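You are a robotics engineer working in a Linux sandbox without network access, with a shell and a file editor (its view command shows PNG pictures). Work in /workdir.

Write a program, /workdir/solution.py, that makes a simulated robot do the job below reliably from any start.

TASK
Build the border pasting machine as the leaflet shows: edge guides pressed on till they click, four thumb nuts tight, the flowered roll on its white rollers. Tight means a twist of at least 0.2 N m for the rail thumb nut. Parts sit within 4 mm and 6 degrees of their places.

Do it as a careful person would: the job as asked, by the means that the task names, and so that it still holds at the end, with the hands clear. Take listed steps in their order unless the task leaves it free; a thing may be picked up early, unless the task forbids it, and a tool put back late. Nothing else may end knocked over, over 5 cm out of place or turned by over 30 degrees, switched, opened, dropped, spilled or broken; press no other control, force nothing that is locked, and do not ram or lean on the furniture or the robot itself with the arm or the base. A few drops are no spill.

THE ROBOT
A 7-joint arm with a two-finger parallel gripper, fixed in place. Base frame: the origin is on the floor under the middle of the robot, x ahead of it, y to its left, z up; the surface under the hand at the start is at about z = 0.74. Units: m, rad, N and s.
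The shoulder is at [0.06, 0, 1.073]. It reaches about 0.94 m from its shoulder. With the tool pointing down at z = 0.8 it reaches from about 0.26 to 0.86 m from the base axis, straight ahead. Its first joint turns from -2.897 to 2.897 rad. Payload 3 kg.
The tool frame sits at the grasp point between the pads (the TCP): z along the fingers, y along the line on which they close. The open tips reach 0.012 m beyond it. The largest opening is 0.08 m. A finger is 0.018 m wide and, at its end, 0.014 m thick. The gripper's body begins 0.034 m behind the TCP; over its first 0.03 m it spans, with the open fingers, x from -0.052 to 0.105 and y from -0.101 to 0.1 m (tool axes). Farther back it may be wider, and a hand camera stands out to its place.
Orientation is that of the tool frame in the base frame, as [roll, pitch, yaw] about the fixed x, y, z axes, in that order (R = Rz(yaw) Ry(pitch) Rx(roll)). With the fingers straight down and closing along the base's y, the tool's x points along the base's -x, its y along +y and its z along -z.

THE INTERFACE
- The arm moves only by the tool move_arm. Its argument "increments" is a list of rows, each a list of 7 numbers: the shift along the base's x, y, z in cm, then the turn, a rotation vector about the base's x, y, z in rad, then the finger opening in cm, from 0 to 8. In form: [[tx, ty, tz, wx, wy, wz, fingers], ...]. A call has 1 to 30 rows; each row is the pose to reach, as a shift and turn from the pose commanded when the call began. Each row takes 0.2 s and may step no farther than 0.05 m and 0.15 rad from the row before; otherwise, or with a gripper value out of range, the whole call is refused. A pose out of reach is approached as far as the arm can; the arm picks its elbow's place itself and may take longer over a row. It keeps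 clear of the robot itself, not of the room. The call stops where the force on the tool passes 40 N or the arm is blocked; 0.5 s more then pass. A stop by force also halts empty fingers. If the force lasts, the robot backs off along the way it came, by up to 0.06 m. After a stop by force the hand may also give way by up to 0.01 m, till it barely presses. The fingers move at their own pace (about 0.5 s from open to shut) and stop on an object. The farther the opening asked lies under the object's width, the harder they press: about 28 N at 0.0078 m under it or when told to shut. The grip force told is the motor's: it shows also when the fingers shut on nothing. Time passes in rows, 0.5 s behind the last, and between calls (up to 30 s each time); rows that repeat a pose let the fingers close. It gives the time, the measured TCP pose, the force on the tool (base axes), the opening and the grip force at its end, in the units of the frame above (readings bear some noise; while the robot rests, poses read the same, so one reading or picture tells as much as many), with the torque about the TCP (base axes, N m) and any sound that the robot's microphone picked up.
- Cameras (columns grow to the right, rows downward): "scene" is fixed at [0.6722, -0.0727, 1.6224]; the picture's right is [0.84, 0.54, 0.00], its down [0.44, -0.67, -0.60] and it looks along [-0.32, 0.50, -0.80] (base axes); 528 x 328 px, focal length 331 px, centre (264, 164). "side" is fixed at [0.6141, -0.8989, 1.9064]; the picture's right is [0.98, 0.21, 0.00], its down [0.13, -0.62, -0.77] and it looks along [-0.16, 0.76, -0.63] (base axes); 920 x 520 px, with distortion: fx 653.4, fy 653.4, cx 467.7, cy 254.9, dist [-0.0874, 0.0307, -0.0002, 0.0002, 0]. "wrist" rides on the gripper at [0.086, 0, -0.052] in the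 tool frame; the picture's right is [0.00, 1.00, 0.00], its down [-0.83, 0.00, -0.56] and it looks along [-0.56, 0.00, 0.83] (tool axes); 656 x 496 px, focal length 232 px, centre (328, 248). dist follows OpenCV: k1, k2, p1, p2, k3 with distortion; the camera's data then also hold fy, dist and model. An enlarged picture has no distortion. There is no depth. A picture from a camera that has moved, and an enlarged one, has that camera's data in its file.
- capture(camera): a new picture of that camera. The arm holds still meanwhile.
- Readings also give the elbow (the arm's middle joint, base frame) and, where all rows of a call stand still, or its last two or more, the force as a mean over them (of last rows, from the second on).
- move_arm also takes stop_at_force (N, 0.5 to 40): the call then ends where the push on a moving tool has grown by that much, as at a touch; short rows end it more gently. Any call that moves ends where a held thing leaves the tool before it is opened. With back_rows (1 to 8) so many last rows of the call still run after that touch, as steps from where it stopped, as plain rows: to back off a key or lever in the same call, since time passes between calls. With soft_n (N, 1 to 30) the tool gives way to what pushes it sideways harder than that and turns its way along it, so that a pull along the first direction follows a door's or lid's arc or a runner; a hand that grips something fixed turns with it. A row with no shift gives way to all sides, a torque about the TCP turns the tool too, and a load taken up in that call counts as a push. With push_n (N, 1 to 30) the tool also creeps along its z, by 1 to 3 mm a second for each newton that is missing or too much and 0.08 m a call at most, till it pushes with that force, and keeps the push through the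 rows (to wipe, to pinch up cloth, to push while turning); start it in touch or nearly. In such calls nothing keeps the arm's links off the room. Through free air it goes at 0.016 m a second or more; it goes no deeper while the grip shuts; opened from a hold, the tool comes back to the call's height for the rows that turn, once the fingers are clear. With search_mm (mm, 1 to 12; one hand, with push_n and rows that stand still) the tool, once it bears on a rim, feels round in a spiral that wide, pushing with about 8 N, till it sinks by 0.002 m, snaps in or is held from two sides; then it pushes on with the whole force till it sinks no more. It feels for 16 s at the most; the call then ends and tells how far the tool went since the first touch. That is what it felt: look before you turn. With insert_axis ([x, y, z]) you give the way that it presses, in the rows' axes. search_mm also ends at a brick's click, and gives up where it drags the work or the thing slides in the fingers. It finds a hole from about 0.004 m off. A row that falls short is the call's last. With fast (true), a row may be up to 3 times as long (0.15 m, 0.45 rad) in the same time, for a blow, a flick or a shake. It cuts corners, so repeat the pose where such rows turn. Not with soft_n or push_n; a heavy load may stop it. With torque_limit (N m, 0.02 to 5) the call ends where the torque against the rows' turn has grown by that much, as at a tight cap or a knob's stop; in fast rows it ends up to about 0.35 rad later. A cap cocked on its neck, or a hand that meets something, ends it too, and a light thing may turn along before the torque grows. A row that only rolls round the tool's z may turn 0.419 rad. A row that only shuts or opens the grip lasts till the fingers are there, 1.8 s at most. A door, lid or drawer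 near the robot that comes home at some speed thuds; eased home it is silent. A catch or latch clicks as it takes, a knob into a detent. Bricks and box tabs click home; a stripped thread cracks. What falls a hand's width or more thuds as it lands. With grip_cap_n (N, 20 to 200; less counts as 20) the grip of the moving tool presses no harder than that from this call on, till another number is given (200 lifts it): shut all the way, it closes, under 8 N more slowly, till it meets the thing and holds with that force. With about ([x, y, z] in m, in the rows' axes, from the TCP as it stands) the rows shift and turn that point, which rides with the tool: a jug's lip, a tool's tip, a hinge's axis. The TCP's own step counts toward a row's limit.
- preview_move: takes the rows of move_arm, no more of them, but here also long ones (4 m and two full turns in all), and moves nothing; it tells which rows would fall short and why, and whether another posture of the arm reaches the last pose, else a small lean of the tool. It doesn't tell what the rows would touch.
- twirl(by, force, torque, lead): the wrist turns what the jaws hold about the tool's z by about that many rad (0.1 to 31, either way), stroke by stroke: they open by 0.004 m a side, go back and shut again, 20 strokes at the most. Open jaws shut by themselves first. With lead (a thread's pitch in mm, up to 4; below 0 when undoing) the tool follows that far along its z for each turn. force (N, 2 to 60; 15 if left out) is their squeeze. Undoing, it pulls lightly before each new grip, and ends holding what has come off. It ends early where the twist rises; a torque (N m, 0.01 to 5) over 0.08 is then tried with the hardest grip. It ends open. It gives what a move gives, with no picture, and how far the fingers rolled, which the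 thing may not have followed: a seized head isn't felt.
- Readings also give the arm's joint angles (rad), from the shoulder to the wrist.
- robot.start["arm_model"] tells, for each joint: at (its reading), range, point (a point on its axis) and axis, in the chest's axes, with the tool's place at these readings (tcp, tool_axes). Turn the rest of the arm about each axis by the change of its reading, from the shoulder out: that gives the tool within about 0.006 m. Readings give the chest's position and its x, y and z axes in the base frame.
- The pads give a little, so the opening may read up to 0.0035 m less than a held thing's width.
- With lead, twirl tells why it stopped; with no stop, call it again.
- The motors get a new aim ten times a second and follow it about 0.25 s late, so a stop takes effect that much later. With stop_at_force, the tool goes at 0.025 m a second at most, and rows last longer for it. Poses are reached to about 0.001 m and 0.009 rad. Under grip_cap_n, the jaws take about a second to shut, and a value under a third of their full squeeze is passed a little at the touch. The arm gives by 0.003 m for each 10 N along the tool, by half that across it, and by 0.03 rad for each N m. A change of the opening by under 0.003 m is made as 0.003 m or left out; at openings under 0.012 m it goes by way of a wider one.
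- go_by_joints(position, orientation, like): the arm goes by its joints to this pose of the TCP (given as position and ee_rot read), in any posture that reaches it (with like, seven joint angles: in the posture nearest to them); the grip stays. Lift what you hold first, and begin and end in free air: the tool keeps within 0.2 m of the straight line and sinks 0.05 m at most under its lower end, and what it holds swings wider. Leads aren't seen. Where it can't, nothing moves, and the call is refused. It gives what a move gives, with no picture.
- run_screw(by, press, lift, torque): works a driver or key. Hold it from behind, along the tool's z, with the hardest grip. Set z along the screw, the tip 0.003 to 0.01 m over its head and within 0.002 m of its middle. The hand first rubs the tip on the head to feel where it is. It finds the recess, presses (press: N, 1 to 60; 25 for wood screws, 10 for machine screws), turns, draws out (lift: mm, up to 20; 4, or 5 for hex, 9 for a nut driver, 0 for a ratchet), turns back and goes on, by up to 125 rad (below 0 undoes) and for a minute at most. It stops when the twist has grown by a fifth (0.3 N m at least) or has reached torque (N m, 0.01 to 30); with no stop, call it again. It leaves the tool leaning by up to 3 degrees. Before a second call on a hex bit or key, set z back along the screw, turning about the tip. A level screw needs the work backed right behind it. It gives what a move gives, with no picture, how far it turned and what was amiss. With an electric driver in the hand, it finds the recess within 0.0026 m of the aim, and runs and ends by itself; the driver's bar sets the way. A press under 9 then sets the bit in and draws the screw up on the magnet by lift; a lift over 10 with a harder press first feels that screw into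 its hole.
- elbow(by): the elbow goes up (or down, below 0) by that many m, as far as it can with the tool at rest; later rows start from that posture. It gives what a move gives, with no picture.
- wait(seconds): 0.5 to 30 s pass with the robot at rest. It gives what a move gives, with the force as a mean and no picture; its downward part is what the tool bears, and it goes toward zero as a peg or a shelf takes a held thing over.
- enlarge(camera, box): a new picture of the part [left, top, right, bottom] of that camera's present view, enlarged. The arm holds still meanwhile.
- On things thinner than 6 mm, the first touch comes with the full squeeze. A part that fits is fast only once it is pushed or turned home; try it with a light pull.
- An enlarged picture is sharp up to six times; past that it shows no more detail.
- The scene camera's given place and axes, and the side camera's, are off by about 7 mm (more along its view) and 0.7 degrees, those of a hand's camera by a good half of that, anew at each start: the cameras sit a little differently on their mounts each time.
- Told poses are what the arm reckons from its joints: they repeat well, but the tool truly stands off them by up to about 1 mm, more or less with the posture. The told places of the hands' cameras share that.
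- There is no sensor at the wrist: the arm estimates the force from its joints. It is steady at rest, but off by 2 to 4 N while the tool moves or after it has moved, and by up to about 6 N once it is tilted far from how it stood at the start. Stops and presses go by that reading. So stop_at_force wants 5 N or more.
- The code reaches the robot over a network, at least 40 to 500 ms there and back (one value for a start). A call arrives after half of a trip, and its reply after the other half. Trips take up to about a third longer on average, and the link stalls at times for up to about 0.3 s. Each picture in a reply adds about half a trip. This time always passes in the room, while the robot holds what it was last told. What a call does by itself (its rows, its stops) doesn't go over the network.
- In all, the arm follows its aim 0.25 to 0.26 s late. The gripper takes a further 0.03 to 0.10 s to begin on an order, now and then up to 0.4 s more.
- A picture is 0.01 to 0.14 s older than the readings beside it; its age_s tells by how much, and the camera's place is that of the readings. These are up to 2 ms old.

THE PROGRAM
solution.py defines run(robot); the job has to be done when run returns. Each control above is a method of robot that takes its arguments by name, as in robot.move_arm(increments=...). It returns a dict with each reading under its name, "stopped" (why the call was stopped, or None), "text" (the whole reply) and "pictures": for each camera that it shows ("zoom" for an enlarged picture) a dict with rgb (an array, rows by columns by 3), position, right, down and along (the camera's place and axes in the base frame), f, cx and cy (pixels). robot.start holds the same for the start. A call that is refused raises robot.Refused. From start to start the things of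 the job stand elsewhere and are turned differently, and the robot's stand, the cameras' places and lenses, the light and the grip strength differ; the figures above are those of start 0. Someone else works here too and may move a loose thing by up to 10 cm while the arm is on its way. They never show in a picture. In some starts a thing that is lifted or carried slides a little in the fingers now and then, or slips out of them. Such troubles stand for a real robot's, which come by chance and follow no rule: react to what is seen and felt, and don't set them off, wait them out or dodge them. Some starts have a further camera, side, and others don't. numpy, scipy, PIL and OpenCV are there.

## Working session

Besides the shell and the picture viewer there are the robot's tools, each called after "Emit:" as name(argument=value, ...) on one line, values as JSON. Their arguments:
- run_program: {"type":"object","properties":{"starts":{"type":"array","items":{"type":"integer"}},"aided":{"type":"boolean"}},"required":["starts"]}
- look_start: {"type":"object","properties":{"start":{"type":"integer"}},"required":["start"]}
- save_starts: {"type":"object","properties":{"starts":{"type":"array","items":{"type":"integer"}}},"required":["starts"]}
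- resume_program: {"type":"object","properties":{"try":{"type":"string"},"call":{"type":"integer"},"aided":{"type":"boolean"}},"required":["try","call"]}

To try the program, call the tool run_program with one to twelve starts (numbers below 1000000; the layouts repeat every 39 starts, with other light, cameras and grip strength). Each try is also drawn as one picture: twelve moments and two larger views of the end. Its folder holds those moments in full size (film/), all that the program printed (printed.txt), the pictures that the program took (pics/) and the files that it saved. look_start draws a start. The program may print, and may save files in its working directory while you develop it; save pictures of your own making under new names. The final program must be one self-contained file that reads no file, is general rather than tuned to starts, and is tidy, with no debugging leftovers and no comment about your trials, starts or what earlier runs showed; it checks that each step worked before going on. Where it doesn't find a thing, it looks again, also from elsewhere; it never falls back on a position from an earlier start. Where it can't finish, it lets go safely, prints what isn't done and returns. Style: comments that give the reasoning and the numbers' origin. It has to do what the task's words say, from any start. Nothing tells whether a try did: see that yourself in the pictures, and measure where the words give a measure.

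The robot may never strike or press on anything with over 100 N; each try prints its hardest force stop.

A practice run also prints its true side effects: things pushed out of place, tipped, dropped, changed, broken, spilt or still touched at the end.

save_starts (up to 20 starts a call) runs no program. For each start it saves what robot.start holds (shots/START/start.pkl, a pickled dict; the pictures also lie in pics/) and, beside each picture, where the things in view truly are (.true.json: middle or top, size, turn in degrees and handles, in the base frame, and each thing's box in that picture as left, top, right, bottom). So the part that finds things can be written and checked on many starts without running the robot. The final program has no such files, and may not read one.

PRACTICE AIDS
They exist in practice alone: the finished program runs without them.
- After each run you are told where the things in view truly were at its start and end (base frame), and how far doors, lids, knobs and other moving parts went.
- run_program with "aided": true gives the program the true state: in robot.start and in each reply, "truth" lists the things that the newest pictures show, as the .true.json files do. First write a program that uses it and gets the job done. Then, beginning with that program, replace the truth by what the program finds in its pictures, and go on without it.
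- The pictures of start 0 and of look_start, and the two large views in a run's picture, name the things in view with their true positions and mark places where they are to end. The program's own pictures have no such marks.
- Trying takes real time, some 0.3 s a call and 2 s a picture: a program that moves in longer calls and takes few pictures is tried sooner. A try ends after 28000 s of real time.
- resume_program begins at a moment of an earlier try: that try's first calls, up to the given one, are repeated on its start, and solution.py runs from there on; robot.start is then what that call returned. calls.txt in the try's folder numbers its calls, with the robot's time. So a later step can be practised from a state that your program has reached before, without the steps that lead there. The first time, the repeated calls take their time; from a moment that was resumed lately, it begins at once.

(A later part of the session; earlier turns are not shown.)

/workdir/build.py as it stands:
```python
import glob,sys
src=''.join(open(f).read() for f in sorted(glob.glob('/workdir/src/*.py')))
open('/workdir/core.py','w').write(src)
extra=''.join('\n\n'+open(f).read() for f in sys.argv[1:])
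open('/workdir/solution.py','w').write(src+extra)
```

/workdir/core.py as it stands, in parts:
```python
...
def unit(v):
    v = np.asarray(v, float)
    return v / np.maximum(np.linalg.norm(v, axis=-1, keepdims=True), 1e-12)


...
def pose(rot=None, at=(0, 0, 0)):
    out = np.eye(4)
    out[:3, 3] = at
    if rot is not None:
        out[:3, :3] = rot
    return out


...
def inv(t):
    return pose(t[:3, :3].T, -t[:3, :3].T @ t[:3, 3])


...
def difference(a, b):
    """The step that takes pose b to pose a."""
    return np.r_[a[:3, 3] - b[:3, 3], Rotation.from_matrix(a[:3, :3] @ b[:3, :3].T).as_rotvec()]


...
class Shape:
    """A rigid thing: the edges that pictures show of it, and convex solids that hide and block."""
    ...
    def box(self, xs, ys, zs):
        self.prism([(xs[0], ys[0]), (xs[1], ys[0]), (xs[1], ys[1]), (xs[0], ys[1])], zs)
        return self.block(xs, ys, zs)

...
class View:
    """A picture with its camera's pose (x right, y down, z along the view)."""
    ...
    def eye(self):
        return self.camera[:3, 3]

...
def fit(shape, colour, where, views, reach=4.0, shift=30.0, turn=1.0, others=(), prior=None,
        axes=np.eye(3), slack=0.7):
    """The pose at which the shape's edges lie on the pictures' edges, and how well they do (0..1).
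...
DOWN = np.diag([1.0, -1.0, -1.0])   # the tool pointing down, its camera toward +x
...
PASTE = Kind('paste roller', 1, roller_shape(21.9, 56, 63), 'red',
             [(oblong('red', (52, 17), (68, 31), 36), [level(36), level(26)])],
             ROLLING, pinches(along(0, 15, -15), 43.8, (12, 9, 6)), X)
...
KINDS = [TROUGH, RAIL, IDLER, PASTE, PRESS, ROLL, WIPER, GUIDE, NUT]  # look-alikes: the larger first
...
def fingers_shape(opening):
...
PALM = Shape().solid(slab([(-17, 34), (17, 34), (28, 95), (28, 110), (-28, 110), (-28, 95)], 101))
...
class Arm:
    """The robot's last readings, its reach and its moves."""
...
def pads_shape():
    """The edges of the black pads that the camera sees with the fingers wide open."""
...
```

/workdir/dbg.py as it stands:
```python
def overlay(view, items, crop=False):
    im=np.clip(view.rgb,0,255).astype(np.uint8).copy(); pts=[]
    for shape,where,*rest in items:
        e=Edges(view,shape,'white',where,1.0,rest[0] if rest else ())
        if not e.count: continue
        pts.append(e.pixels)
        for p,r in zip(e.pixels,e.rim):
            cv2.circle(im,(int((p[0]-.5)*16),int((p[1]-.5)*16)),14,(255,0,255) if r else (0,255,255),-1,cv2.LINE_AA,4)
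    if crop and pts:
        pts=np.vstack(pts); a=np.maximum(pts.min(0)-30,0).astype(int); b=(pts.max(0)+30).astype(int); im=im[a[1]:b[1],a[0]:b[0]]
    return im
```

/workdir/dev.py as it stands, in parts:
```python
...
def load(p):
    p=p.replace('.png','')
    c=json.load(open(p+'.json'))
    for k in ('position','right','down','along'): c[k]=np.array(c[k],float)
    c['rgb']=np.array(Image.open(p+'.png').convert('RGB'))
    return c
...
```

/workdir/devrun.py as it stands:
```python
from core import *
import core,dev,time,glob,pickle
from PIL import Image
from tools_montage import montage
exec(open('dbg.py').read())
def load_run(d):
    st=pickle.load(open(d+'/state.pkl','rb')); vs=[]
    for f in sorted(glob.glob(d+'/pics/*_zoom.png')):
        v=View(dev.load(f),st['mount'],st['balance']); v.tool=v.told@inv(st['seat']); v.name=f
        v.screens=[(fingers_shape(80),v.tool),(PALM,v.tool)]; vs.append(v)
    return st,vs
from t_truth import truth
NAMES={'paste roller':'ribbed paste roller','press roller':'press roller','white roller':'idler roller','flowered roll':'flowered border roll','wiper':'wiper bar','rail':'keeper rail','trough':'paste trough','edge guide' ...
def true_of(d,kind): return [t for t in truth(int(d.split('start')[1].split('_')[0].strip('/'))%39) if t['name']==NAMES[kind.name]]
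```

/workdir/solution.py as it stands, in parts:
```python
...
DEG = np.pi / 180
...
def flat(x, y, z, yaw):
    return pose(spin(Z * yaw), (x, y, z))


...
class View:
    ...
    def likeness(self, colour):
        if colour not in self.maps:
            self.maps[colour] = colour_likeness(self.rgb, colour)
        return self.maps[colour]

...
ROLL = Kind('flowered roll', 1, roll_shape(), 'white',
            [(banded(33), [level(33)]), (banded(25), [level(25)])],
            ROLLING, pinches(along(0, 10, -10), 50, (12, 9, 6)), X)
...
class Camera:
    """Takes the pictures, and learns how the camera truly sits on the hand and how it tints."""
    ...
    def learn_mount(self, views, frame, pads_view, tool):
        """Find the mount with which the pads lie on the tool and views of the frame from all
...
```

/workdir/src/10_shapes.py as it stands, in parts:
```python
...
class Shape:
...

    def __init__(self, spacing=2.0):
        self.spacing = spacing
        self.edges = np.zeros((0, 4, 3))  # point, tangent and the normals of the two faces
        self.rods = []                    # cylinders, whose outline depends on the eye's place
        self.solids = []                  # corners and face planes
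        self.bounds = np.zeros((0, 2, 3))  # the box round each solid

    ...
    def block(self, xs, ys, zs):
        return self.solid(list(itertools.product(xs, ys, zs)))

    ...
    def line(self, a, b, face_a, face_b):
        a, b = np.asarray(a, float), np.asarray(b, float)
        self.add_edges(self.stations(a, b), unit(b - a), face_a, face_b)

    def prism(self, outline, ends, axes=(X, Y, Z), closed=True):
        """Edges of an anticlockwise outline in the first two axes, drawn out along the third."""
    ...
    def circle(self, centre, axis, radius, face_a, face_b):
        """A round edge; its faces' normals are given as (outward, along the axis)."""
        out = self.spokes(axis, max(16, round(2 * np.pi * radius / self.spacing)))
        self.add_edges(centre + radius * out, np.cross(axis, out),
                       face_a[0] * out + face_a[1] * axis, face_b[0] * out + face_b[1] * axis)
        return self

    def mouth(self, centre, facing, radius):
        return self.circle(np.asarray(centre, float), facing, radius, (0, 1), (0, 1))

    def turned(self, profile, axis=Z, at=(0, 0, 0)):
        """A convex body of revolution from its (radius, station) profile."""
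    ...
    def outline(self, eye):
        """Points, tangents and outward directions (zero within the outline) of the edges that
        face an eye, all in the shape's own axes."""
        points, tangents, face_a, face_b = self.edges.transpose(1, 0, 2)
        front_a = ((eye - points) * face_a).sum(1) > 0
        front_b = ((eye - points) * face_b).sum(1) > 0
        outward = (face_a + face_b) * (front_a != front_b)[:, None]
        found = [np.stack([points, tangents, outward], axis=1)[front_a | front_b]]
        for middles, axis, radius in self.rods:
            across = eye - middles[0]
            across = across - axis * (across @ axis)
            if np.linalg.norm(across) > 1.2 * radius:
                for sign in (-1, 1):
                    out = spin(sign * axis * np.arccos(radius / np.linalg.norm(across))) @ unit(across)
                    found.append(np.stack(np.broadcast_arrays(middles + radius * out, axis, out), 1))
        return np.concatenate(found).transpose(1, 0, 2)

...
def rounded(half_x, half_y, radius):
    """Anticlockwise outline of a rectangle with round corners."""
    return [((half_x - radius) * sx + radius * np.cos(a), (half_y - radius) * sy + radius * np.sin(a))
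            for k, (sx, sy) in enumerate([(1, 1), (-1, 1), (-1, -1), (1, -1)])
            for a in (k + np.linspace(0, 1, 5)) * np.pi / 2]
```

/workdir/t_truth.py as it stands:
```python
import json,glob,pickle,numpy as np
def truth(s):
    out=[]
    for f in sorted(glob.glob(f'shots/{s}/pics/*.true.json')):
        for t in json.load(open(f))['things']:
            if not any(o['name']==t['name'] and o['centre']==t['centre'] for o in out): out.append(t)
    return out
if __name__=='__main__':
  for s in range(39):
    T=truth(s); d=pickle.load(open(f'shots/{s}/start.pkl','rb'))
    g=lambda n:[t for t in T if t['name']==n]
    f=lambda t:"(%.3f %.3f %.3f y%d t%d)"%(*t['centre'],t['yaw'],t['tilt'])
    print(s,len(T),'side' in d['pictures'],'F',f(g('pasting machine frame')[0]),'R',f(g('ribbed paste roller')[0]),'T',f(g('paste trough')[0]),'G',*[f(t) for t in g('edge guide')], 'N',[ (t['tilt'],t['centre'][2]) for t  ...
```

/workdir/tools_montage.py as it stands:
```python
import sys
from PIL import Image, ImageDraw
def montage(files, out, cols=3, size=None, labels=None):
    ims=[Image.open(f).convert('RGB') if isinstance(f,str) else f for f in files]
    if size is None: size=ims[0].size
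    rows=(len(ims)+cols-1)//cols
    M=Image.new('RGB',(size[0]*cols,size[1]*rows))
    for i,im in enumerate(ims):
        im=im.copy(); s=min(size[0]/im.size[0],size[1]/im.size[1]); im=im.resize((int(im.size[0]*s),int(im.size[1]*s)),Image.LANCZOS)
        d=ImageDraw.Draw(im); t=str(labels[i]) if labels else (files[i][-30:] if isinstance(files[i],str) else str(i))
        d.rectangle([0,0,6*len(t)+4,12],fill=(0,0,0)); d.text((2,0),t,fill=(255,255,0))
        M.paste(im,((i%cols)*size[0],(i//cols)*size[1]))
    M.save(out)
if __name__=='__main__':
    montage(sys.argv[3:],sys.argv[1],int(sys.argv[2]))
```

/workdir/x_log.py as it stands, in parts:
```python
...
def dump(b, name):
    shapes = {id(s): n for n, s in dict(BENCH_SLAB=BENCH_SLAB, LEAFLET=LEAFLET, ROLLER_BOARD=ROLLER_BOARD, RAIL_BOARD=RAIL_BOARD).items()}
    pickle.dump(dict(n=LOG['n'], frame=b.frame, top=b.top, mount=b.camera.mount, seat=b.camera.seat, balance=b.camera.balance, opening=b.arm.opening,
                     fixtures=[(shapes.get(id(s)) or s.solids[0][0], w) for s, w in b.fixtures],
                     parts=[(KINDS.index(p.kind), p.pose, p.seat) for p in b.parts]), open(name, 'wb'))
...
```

View /workdir/v/m.png

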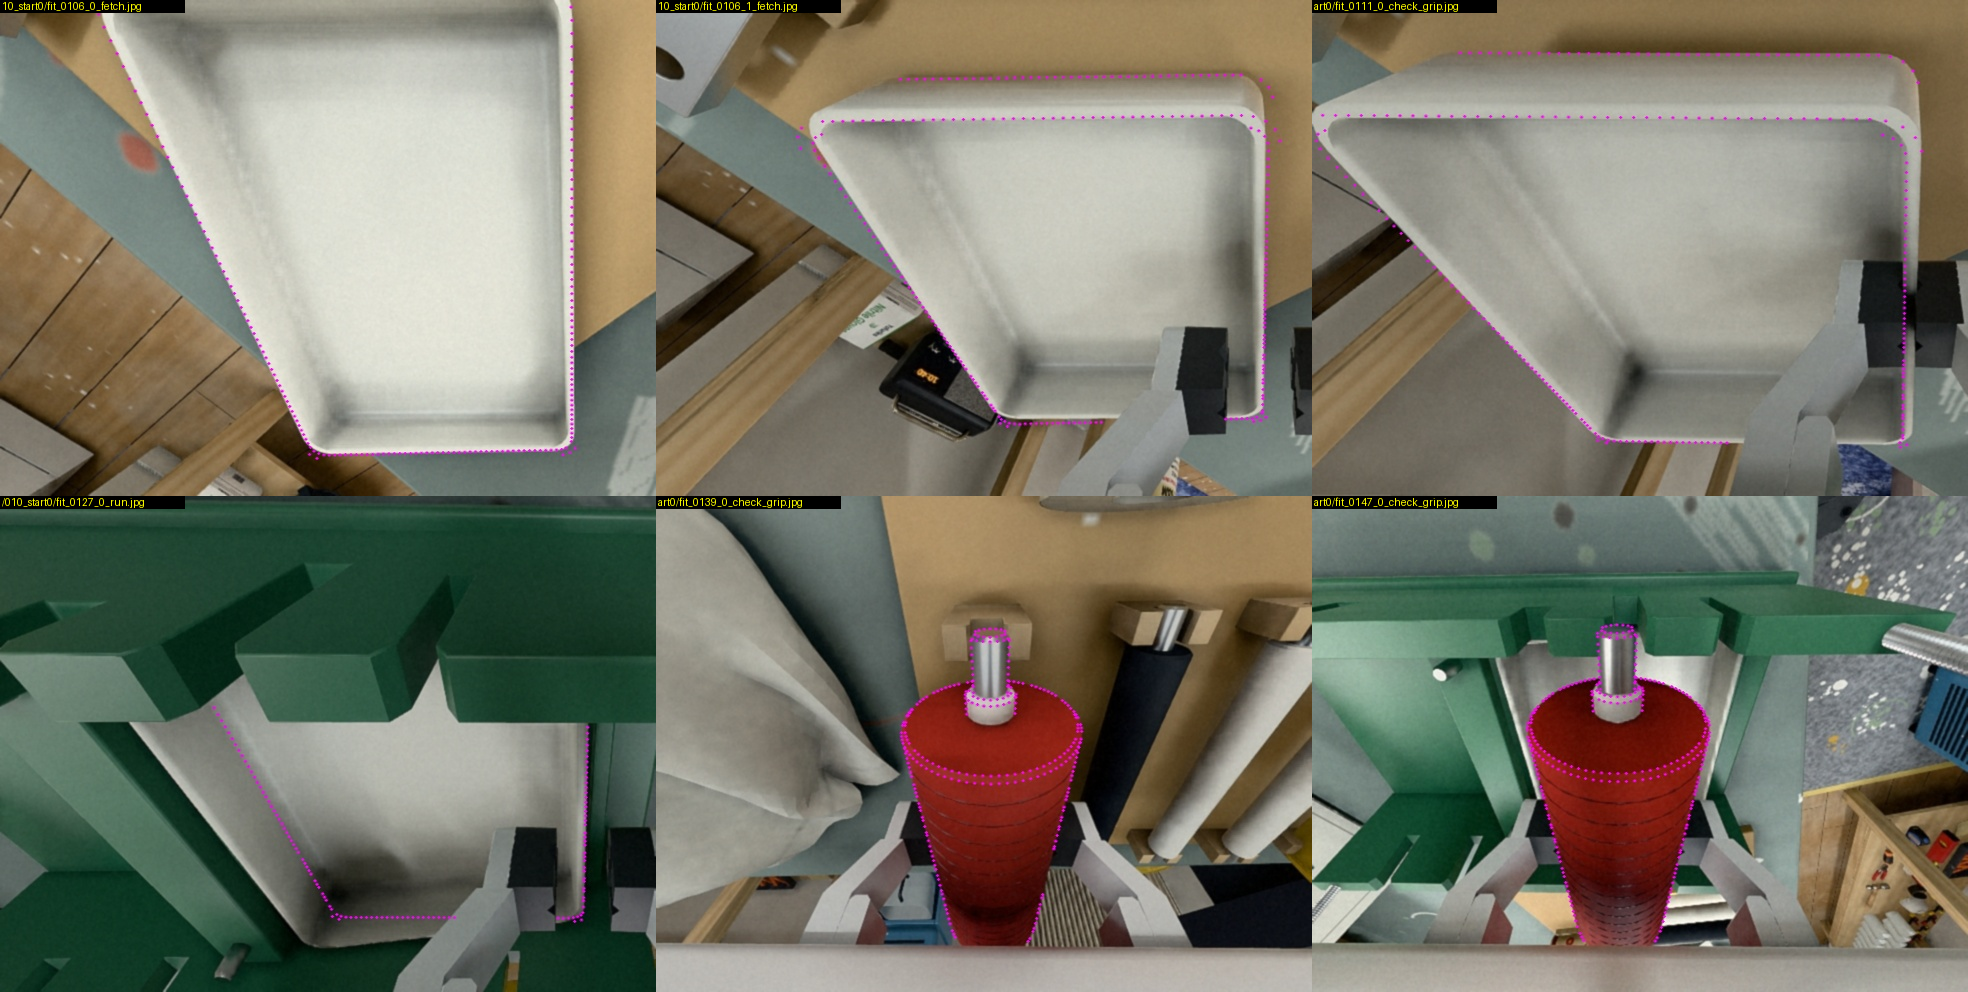

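```bash
cd /workdir && python build.py && cat > t_a.py <<'E'
from devrun import *
d='runs/010_start0'; st=pickle.load(open(d+'/w_stock.pkl','rb'))
def V(n,w=80):
    v=View(dev.load(f'{d}/pics/{n:03d}_zoom.png'),st['mount'],st['balance']); v.tool=v.told@inv(st['seat']); v.screens=[(fingers_shape(w),v.tool),(PALM,v.tool)]; return v
if __name__=='__main__':
  print(sorted(int(f[-12:-9]) for f in glob.glob(d+'/pics/*_zoom.png')))
  for n in (139,147):
    v=V(n,43); g=v.tool@pose(DOWN.T,(0,0,0))
    w,q=fit(PASTE.shape,'red',g,[v],5,shift=5,turn=.05,slack=.01); print(n,q,(inv(v.tool)@w)[:3,3].round(2), v.tool[:3,3].round(1))
E
python t_a.py; sed -n 126,150p runs/010_start0/calls.txt | cut -c1-200
```

```text
[3, 5, 8, 10, 13, 15, 18, 20, 23, 26, 29, 32, 35, 39, 40, 43, 45, 48, 50, 53, 55, 58, 60, 63, 65, 68, 70, 73, 75, 78, 80, 83, 85, 88, 90, 92, 95, 97, 99, 101, 104, 106, 108, 110, 113, 116, 119, 121, 123, 125, 131, 136, 139, 144, 145, 154, 156, 161, 167, 169, 175, 176, 184, 186, 192, 197, 199, 205, 206, 214, 217, 222]
139 0.27379615397313234 [ 1.13 -0.4  -1.07] [181.8 478.6 881.3]
126 298.0 s move_arm
127 298.1 s enlarge
128 303.9 s move_arm
129 303.9 s enlarge
130 306.2 s move_arm
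131 307.2 s move_arm
132 308.2 s move_arm
133 309.2 s move_arm
134 309.3 s enlarge
135 310.4 s move_arm
136 313.1 s move_arm
137 314.5 s move_arm
138 315.9 s move_arm
139 316.1 s enlarge
140 321.6 s move_arm
141 321.7 s enlarge
142 324.2 s move_arm
143 325.2 s move_arm
144 326.2 s move_arm
145 327.1 s move_arm
146 327.2 s enlarge
147 327.5 s enlarge
148 328.6 s move_arm
149 329.6 s move_arm
150 330.6 s move_armTraceback (most recent call last):
  File "/workdir/t_a.py", line 8, in <module>
    v=V(n,43); g=v.tool@pose(DOWN.T,(0,0,0))
  File "/workdir/t_a.py", line 4, in V
    v=View(dev.load(f'{d}/pics/{n:03d}_zoom.png'),st['mount'],st['balance']); v.tool=v.told@inv(st['seat']); v.screens=[(fingers_shape(w),v.tool),(PALM,v.tool)]; return v
           ~~~~~~~~^^^^^^^^^^^^^^^^^^^^^^^^^^^^^^
  File "/workdir/dev.py", line 5, in load
    c=json.load(open(p+'.json'))
                ~~~~^^^^^^^^^^^
FileNotFoundError: [Errno 2] No such file or directory: 'runs/010_start0/pics/147_zoom.json'
```

```bash
cd /workdir && cat > runview.py <<'E'
from devrun import *
class Run:
    """Pictures of a run by call number."""
    def __init__(s,d,state='w_stock.pkl'):
        s.d=d; s.st=pickle.load(open(state if '/' in state else d+'/'+state,'rb'))
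        calls=[int(l.split()[0]) for l in open(d+'/calls.txt') if l.strip().endswith('enlarge')]
        files=sorted(glob.glob(d+'/pics/*_zoom.png'),key=lambda f:int(f.split('/')[-1].split('_')[0]))
        s.files=dict(zip(calls[len(calls)-len(files):],files))
    def __call__(s,n,w=80):
        st=s.st; v=View(dev.load(s.files[n]),st['mount'],st['balance']); v.tool=v.told@inv(st['seat']); v.screens=[(fingers_shape(w),v.tool),(PALM,v.tool)]; return v
    def parts(s,kind): return [w for k,w,_ in s.st['parts'] if KINDS[k] is kind]
def show(ims,out='v/m.png',cols=3,size=None,labels=None):
    montage([Image.fromarray(i) for i in ims],out,cols,size,labels)
E
cat > t_a.py <<'E'
from runview import *
R=Run('runs/010_start0'); print(list(R.files))
ims=[]
for n in (139,147):
    v=R(n,43); g=v.tool@pose(DOWN.T,(0,0,0))
    w,q=fit(PASTE.shape,'red',g,[v],5,shift=5,turn=.05,slack=.01); print(n,q,(inv(v.tool)@w)[:3,3].round(2), v.tool[:3,3].round(1))
    v.screens=[]; f=Shape(.5)
    for k in (-1,1):
        f.box((-9,9),sorted([k*21.5,k*31]),(-5.6,10.2))
    ims.append(overlay(v,[(f,v.tool)]))
v=R(32); v.screens=[]; ims.append(overlay(v,[(pads_shape(),v.tool)]))
show(ims)
E
python t_a.py
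```

```text
[2, 4, 6, 8, 10, 12, 14, 16, 18, 20, 22, 24, 26, 29, 30, 32, 34, 36, 38, 40, 42, 44, 46, 48, 50, 52, 54, 56, 58, 60, 62, 64, 66, 68, 70, 72, 74, 76, 78, 80, 82, 84, 86, 88, 90, 93, 95, 97, 99, 101, 106, 111, 113, 118, 119, 127, 129, 134, 139, 141, 146, 147, 155, 157, 162, 167, 169, 174, 175, 183, 185, 190]
139 0.8044578798212925 [-2.48  1.82  0.35] [  7.2 736.5 796. ]
147 0.8310214022419281 [-2.48  1.79  0.33] [252.4 448.2 827.2]
```

```bash
cd /workdir && sed -i 's/v=R(32)/v=R(29)/' t_a.py && python t_a.py
```

```text
[2, 4, 6, 8, 10, 12, 14, 16, 18, 20, 22, 24, 26, 29, 30, 32, 34, 36, 38, 40, 42, 44, 46, 48, 50, 52, 54, 56, 58, 60, 62, 64, 66, 68, 70, 72, 74, 76, 78, 80, 82, 84, 86, 88, 90, 93, 95, 97, 99, 101, 106, 111, 113, 118, 119, 127, 129, 134, 139, 141, 146, 147, 155, 157, 162, 167, 169, 174, 175, 183, 185, 190]
139 0.8044578798212925 [-2.48  1.82  0.35] [  7.2 736.5 796. ]
147 0.8310214022419281 [-2.48  1.79  0.33] [252.4 448.2 827.2]
```

View /workdir/v/m.png

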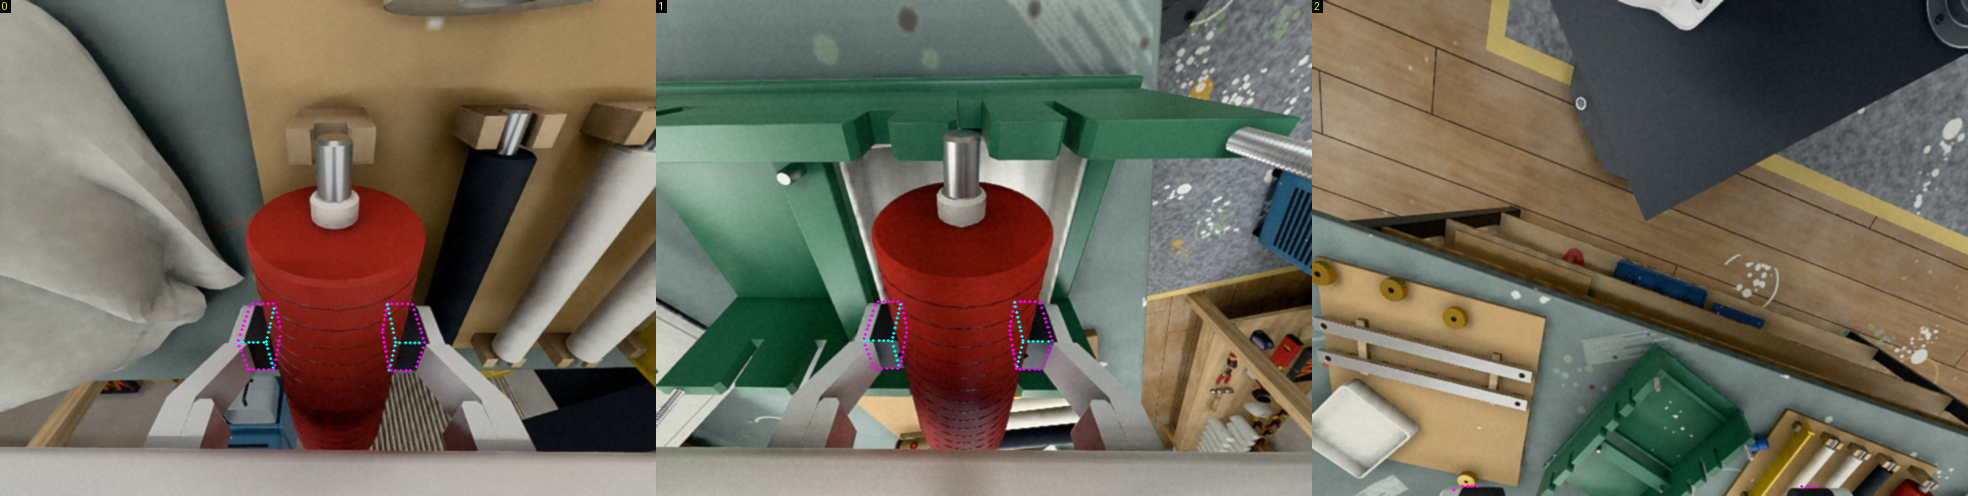

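```bash
cd /workdir && cat > t_a.py <<'E'
from runview import *
R=Run('runs/010_start0')
ims=[]
v=R(139,43); v.screens=[]; f=Shape(.5)
for k in (-1,1): f.box((-9,9),sorted([k*21.5,k*31]),(-5.6,10.2))
ims.append(cv2.resize(overlay(v,[(f,v.tool)])[280:400,220:450],None,fx=4,fy=4))
v=R(30); v.screens=[]; ims.append(overlay(v,[(pads_shape(),v.tool)]))
w,q=fit(pads_shape(),'black',v.tool,[v],10,shift=6,turn=1e-3); w,q=fit(pads_shape(),'black',w,[v],3,shift=6,turn=1e-3); print(q,(inv(v.tool)@w)[:3,3])
print(R.st['seat'].round(3), difference(R.st['mount'],np.eye(4)))
show(ims,cols=2,size=(920,496))
E
python t_a.py
```

```text
0.8298450762283242 [-0.62348386  1.54724946  0.18707744]
[[ 0.00e+00 -8.27e-01 -5.63e-01  8.50e+01]
 [ 1.00e+00  0.00e+00  0.00e+00 -4.30e-02]
 [ 0.00e+00 -5.63e-01  8.27e-01 -5.20e+01]
 [ 0.00e+00  0.00e+00  0.00e+00  1.00e+00]] [ 1.46949952 -1.38586885 -1.72937681 -0.0037367  -0.01921496  0.0050585 ]
```

View /workdir/v/m.png

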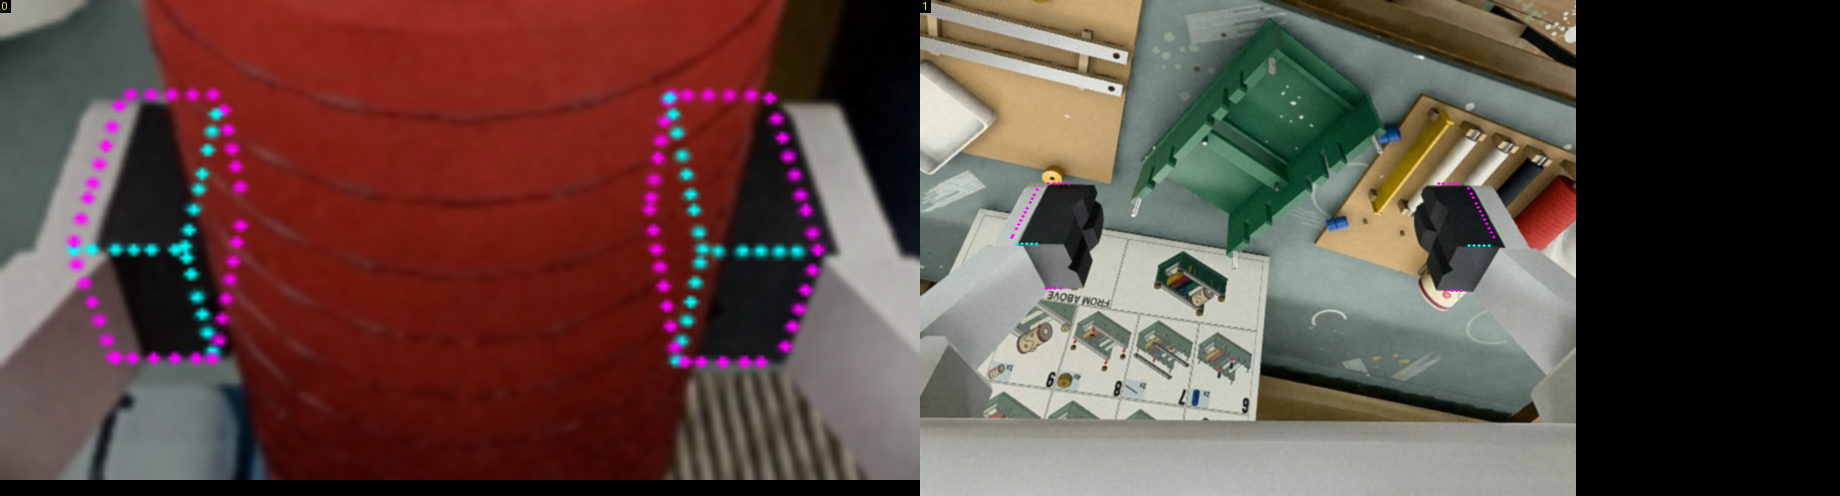

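```bash
cd /workdir && cat > t_a.py <<'E'
from runview import *
R=Run('runs/010_start0')
v=R(30); v.screens=[]; v.camera=v.told; ims=[overlay(v,[(pads_shape(),v.tool)])]
w,q=fit(pads_shape(),'black',v.tool,[v],10,shift=6,turn=1e-3); print(q,(inv(v.tool)@w)[:3,3]); ims.append(overlay(v,[(pads_shape(),w)]))
w,q=fit(pads_shape(),'black',w,[v],3,shift=6,turn=1e-3); print(q,(inv(v.tool)@w)[:3,3]); ims.append(overlay(v,[(pads_shape(),w)]))
show(ims)
import json
for s in range(0,39,1):
    S=pickle.load(open(f'shots/{s}/start.pkl','rb')); a=Arm(type('R',(),dict(start=S))); u=View(S['pictures']['wrist'])
    out=[]
    for reach in (10,4):
        w,q=fit(pads_shape(),'black',a.tool,[u],reach,shift=6,turn=1e-3); w,q=fit(pads_shape(),'black',w,[u],3,shift=6,turn=1e-3); out+=[round(q,2),(inv(a.tool)@w)[:3,3].round(1)]
    print(s,*out)
E
python t_a.py
```

```text
0.8300773513758067 [-2.46542699  2.41256519  1.1039969 ]
0.8303688942321885 [-2.49879679  2.45635583  1.1213374 ]
0 0.72 [-2.6  2.5  1.1] 0.72 [-2.6  2.5  1.1]
1 0.61 [ 6.1 -2.2 -7.9] 0.41 [-1.5  2.7 -2. ]
2 0.72 [-1.9 -0.3 -3.7] 0.72 [-1.9 -0.3 -3.7]
3 0.67 [ 2.5  2.  -1.4] 0.68 [ 2.5  2.  -1.4]
4 0.63 [ 0.7 -2.3  6.2] 0.63 [ 0.7 -2.3  6.1]
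5 0.68 [-1.2 -1.2 -1.9] 0.68 [-1.2 -1.2 -1.9]
6 0.67 [-6.6  2.8  9.4] 0.49 [-2.5  0.3  6.6]
7 0.62 [-4.9 -0.   8.2] 0.62 [-4.9 -0.   8.2]
8 0.58 [ 0.3 -0.7  3.3] 0.58 [ 0.3 -0.7  3.3]
9 0.72 [ 0.2 -0.7 -5.3] 0.72 [ 0.2 -0.7 -5.3]
10 0.69 [ 4.1  1.3 -5.6] 0.69 [ 4.1  1.3 -5.6]
11 0.67 [0.3 1.4 3.4] 0.67 [0.3 1.4 3.4]
12 0.62 [ 4.4 -2.2 -1.7] 0.62 [ 4.4 -2.2 -1.7]
13 0.68 [ 1.2  0.9 -3.1] 0.68 [ 1.2  0.9 -3.1]
14 0.63 [-1.   2.1  6. ] 0.66 [-1.   2.1  5.9]
15 0.74 [-3.4 -1.3  0.1] 0.74 [-3.4 -1.3  0.1]
16 0.63 [-3.  -1.8  3. ] 0.63 [-3.  -1.8  3. ]
17 0.68 [ 7.6 -0.5 -5.7] 0.32 [ 0.3  4.5 -1.7]
18 0.68 [ 0.8 -1.5 -0.8] 0.67 [ 0.8 -1.5 -0.8]
19 0.63 [-2.6 -0.6  3.9] 0.63 [-2.6 -0.6  3.9]
20 0.67 [-5.1  4.5  5.9] 0.42 [-1.2  1.8  3.1]
21 0.7 [ 2.  -3.2 -2.3] 0.7 [ 2.  -3.2 -2.2]
22 0.63 [-0.7 -5.4  1.9] 0.49 [ 2.9 -2.7 -0.2]
23 0.62 [-2.3  1.1  7.1] 0.62 [-2.3  1.1  7.1]
24 0.69 [-2.7 -3.2 -2.7] 0.7 [-2.7 -3.2 -2.7]
25 0.67 [-2.2  5.2  1. ] 0.51 [ 3.9  1.1 -3. ]
26 0.69 [-0.6 -2.   1.3] 0.69 [-0.6 -2.   1.3]
27 0.65 [ 1.4 -1.8 -5.3] 0.65 [ 1.4 -1.8 -5.2]
28 0.58 [-0.7 -1.2  1.1] 0.57 [-0.7 -1.2  1.1]
29 0.69 [-1.8  4.3  3.7] 0.53 [2.  1.7 0.8]
30 0.27 [ 0.8 -1.1  7.5] 0.23 [ 3.4  0.5 -0.5]
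31 0.65 [ 2.4 -1.5 -4.5] 0.65 [ 2.4 -1.5 -4.5]
32 0.68 [-1.1  2.1 -2.6] 0.68 [-1.1  2.1 -2.6]
33 0.57 [-3.3 -0.9  3.8] 0.57 [-3.3 -0.9  3.8]
34 0.7 [-0.7  0.2  3.2] 0.7 [-0.7  0.2  3.2]
35 0.68 [-3.8 -2.5 -1. ] 0.68 [-3.8 -2.5 -1. ]
36 0.67 [ 0.7 -1.5 -0.8] 0.67 [ 0.7 -1.5 -0.8]
37 0.68 [-11.9  -3.1   5.6] 0.37 [-1.   3.2 -0.7]
38 0.67 [-0.8  0.2 -0.8] 0.67 [-0.8  0.2 -0.8]
```

View /workdir/v/m.png

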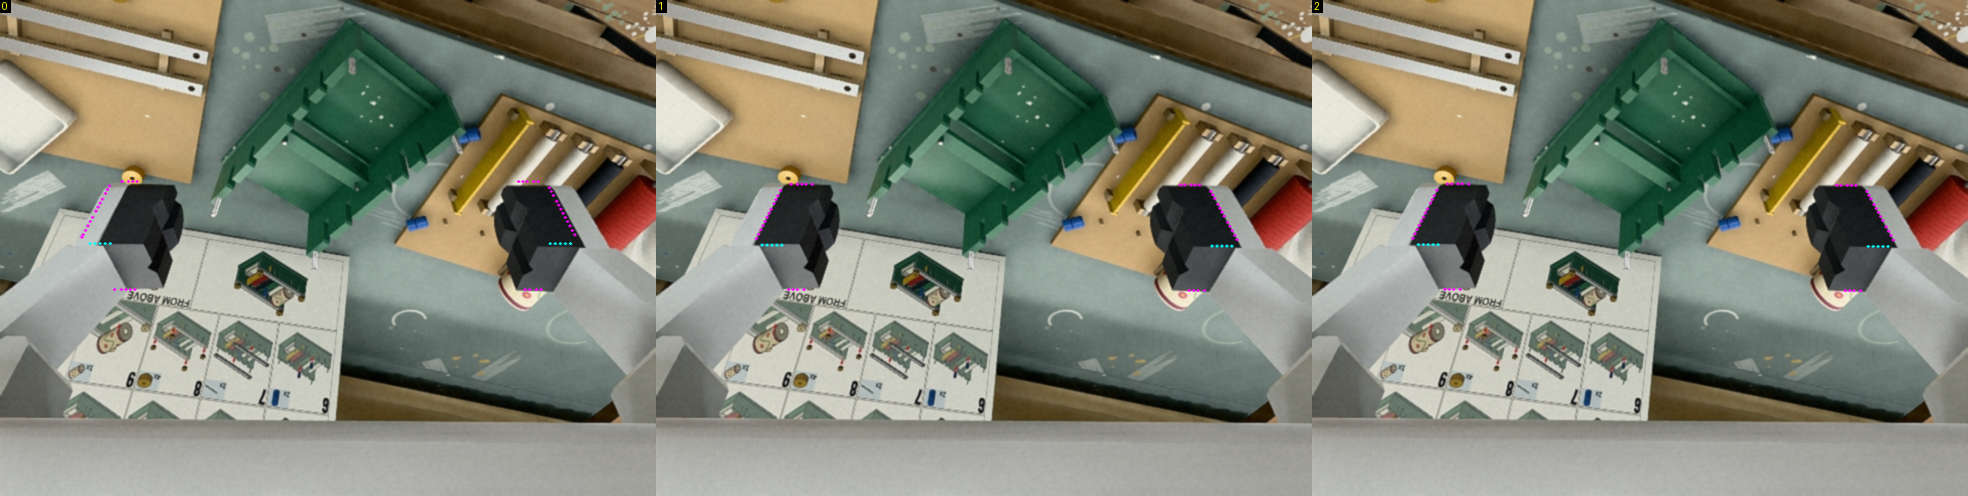

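```bash
cd /workdir && cat > t_a.py <<'E'
from runview import *
R=Run('runs/010_start0')
for a,b in ((29,30),(118,119),(146,147),(174,175)): print(difference(R(a).tool,R(b).tool).round(4))
import json; j=json.load(open(R.files[30].replace('png','json'))); print(j)
class F: start=pickle.load(open('shots/0/start.pkl','rb'))
a=Arm(F); c=Camera(a); c.balance=R.st['balance']
R.st['mount']=np.eye(4)
vs=[R(n) for n in (20,22,24,26,2)]; p=R(30)
fr=c.learn_mount(vs,R.st['frame'],p,p.tool); print(difference(c.mount,np.eye(4)).round(4), difference(fr,R.st['frame']).round(4))
E
python t_a.py; grep -n "calibrate" -A12 runs/010_start0/solution.py | head -30; sed -n 18,31p runs/010_start0/calls.txt
```

```text
[0. 0. 0. 0. 0. 0.]
[-0.0071 -0.0007  0.0039  0.      0.0001  0.    ]
[ 1.199e-01  2.400e-03 -9.700e-03 -1.000e-04 -0.000e+00 -2.000e-04]
[-4.200e-03  1.078e-01  1.480e-02  2.000e-04 -1.000e-04  1.000e-04]
{'position': [0.1556, 0.1931, 1.1553], 'right': [-0.902, 0.4318, -0.0053], 'down': [0.3819, 0.8034, 0.4569], 'along': [0.2015, 0.4101, -0.8895], 'f': 409.8, 'cx': 328.9, 'cy': 58.2, 'age_s': 0.113}
[-1.4514e+00 -2.0321e+00 -2.0866e+00 -6.5000e-03 -8.9000e-03  5.0000e-04] [-5.470e-02  1.468e-01  2.088e-01  1.000e-04  6.000e-04  1.020e-02]
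1316:    def calibrate(self, views):
1317-        """Learn the camera's mount from the frame, seen from four sides, and from the pads."""
1318-        middle = apply(self.frame, (0, 0, 45))
1319-        close = [self.view(middle, [250], (150, 150, 40), [turn], (slant, 30, 45))
1320-                 for turn, slant in [(-90, 42), (0, 5), (90, 42), (180, 15)]]
1321-        close = [view for view in close if view]
1322-        self.overview(*(middle - 200 * toward(self.arm.azimuth(middle)))[:2])  # the bench behind the pads
1323-        pads = self.camera.picture(apply(self.arm.tool, corners_round(np.zeros(3), (12, 58, 14))))
1324-        self.frame = self.camera.learn_mount(close + views[:1], self.frame, pads, self.arm.tool)
1325-        for view in views + close:
1326-            view.camera = view.told @ self.camera.mount
1327-        return close
1328-
--
1337:        views += self.calibrate(views)
1338-        screens = self.things()[1:]
1339-        for view in views:
1340-            view.uncovered(screens)
1341-        self.top = bench_top(views, self.frame)
1342-        self.fixtures += [(heap, np.eye(4)) for heap in heaps(views, *self.top)]
1343-        spares = []
1344-        for kind in KINDS:
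1345-            found = sightings(kind, views, self.top[0], self.top[1] + 10, self.parts, screens)
1346-            self.parts += found[:kind.count]
1347-            spares += found[kind.count:]
1348-        for board, homes in HOMES:
1349-            where, quality = board_pose(board, homes, self.parts, views, self.things()[1:])
18 35.0 s enlarge
19 41.9 s move_arm
20 42.0 s enlarge
21 47.0 s move_arm
22 47.1 s enlarge
23 52.2 s move_arm
24 52.2 s enlarge
25 57.3 s move_arm
26 57.4 s enlarge
27 63.0 s move_arm
28 66.1 s move_arm
29 66.2 s enlarge
30 66.3 s enlarge
31 94.8 s move_arm
```

```bash
cd /workdir && cat > t_a.py <<'E'
from runview import *
R=Run('runs/010_start0')
class F: start=pickle.load(open('shots/0/start.pkl','rb'))
a=Arm(F); c=Camera(a); c.balance=R.st['balance']
R.st['mount']=np.eye(4)
vs=[R(n) for n in (20,22,24,26,2)]; p=R(30)
fr=c.learn_mount(vs,R.st['frame'],p,p.tool); R.st['mount']=c.mount; R.st['frame']=fr; pickle.dump(R.st,open('runs/010_start0/w_stock.pkl','wb'))
w=flat(134,804,773,42*DEG)
ims=[]
vs=[R(72),R(74)]
w,q=fit(ROLL.shape,'white',w,vs,4); print(q,w[:3,3])
ims=[overlay(v,[(ROLL.shape,w)]) for v in vs]+[np.uint8(255*np.dstack([vs[0].likeness('white')]*3))]
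show(ims)
E
python t_a.py; sed -n '/^def run/,$p' runs/010_start0/solution.py
```

```text
0.6803280755333326 [135.19359221 802.74389457 774.06490572]
def run(robot):
    LOG['draw'] = True
    b = Hands(Spy(robot)); b.take_stock(); dump(b, 'w_stock.pkl')
    print('stock', LOG['n'], [p.kind.name[:5] for p in b.parts], len(b.fixtures))
    for i, (kind, seat) in enumerate(STEPS[:6]):
        part = [p for p in b.parts if p.kind is kind and p.seat is None][0]
        m = b.plan(part, seat)
        print(kind.name, 'g%.1f' % m.grip.cost, desc(m.pick), desc(m.put), 'lift', m.stance[2, 3], 'call', LOG['n'])
        b.fetch(part, m); print('   width', b.arm.width)
        print('   short', b.put(part, m))
        b.let_go(m.put.opening); b.back_off()
        v = b.picture_of(kind.shape, part.pose, 9)
        w, q = fit(kind.shape, kind.colour, b.frame @ seat, [v], 4, shift=2, turn=0.03, others=b.things(part)[1:], axes=b.frame[:3, :3])
        part.seat = seat; dump(b, f'w_{i}.pkl')
    b.overview(*b.frame[:2, 3])
```

View /workdir/v/m.png

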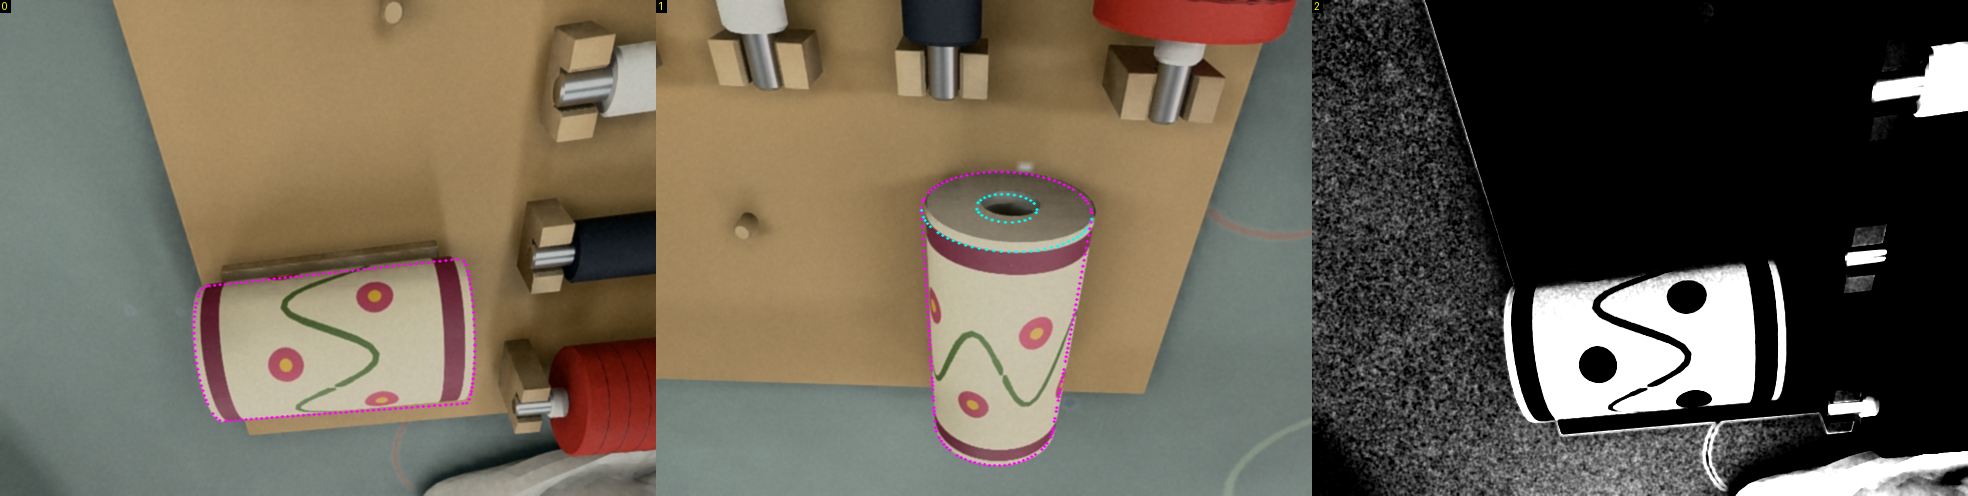

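```bash
cd /workdir && python - <<'E'
import re
p='src/10_shapes.py'; s=open(p).read()
s=s.replace('''    def __init__(self, spacing=2.0):
        self.spacing = spacing
''','''    def __init__(self, spacing=2.0, keen=True):
        self.spacing = spacing
        self.keen = keen                  # blunt edges show only as a part of the outline
''')
s=s.replace('''        found = [np.stack([points, tangents, outward], axis=1)[front_a | front_b]]''','''        found = [np.stack([points, tangents, outward], axis=1)[(front_a != front_b) | (front_a & self.keen)]]''')
open(p,'w').write(s)
E
python build.py; cat > t_a.py <<'E'
from runview import *
R=Run('runs/010_start0')
def roll(a,b,r=25,h=45):
    s=Shape().turned([(r,-h),(r,h)],X)
    for x in (-a,-b,a,b): s.circle(x*X,X,r,(1,0),(1,0))
    return s.mouth(45*X,X,8.9).mouth(-45*X,-X,8.9)
vs=[R(72),R(74)]; w0=flat(134,804,773,42*DEG)
for a in (35,35.5,36,36.5,37):
    print(a,[ '%.2f'%fit(roll(a,b),'white',w0,vs,3)[1] for b in (41.5,42,42.5,43,43.5)])
def trough(hx,hy,zt,zb,wall,rad,zi):
    shape=Shape(keen=False).prism(rounded(hx,hy,rad),(zb,zt))
    inner=rounded(hx-wall,hy-wall,rad-wall)
    for a,b in zip(inner,inner[1:]+inner[:1]): shape.line((*a,zi),(*b,zi),Z,unit(np.cross(Z,(*np.subtract(b,a),0))))
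    shape.block((-60,60),(-48,48),(-12.5,-9.5))
    for side in (-1,1):
        shape.block((-57,57),(48.4*side,50.6*side),(-11,12)); shape.block((60.4*side,62.6*side),(-45,45),(-11,12))
    return shape
vs=[R(56),R(58),R(101,15),R(106,15)]; w0=flat(628,282,760.5,13*DEG)
p=np.array([62.8,50.8,12,-12,2.7,7.4,12.])
w,q=fit(trough(*p),'white',w0,vs,4); print(q,w[:3,3],Rotation.from_matrix(w[:3,:3]).as_euler('xyz',True))
show([overlay(v,[(trough(*p),w)]) for v in vs],cols=2,size=(984,744))
E
python t_a.py
```

```text
35 ['0.77', '0.78', '0.75', '0.58', '0.58']
35.5 ['0.79', '0.91', '0.88', '0.72', '0.73']
36 ['0.78', '0.92', '0.92', '0.75', '0.73']
36.5 ['0.65', '0.79', '0.79', '0.74', '0.60']
37 ['0.61', '0.75', '0.73', '0.58', '0.69']
0.8980765514949418 [628.03967254 282.26844336 760.65932443] [ 0.10494779 -0.5293884  12.72947994]
```

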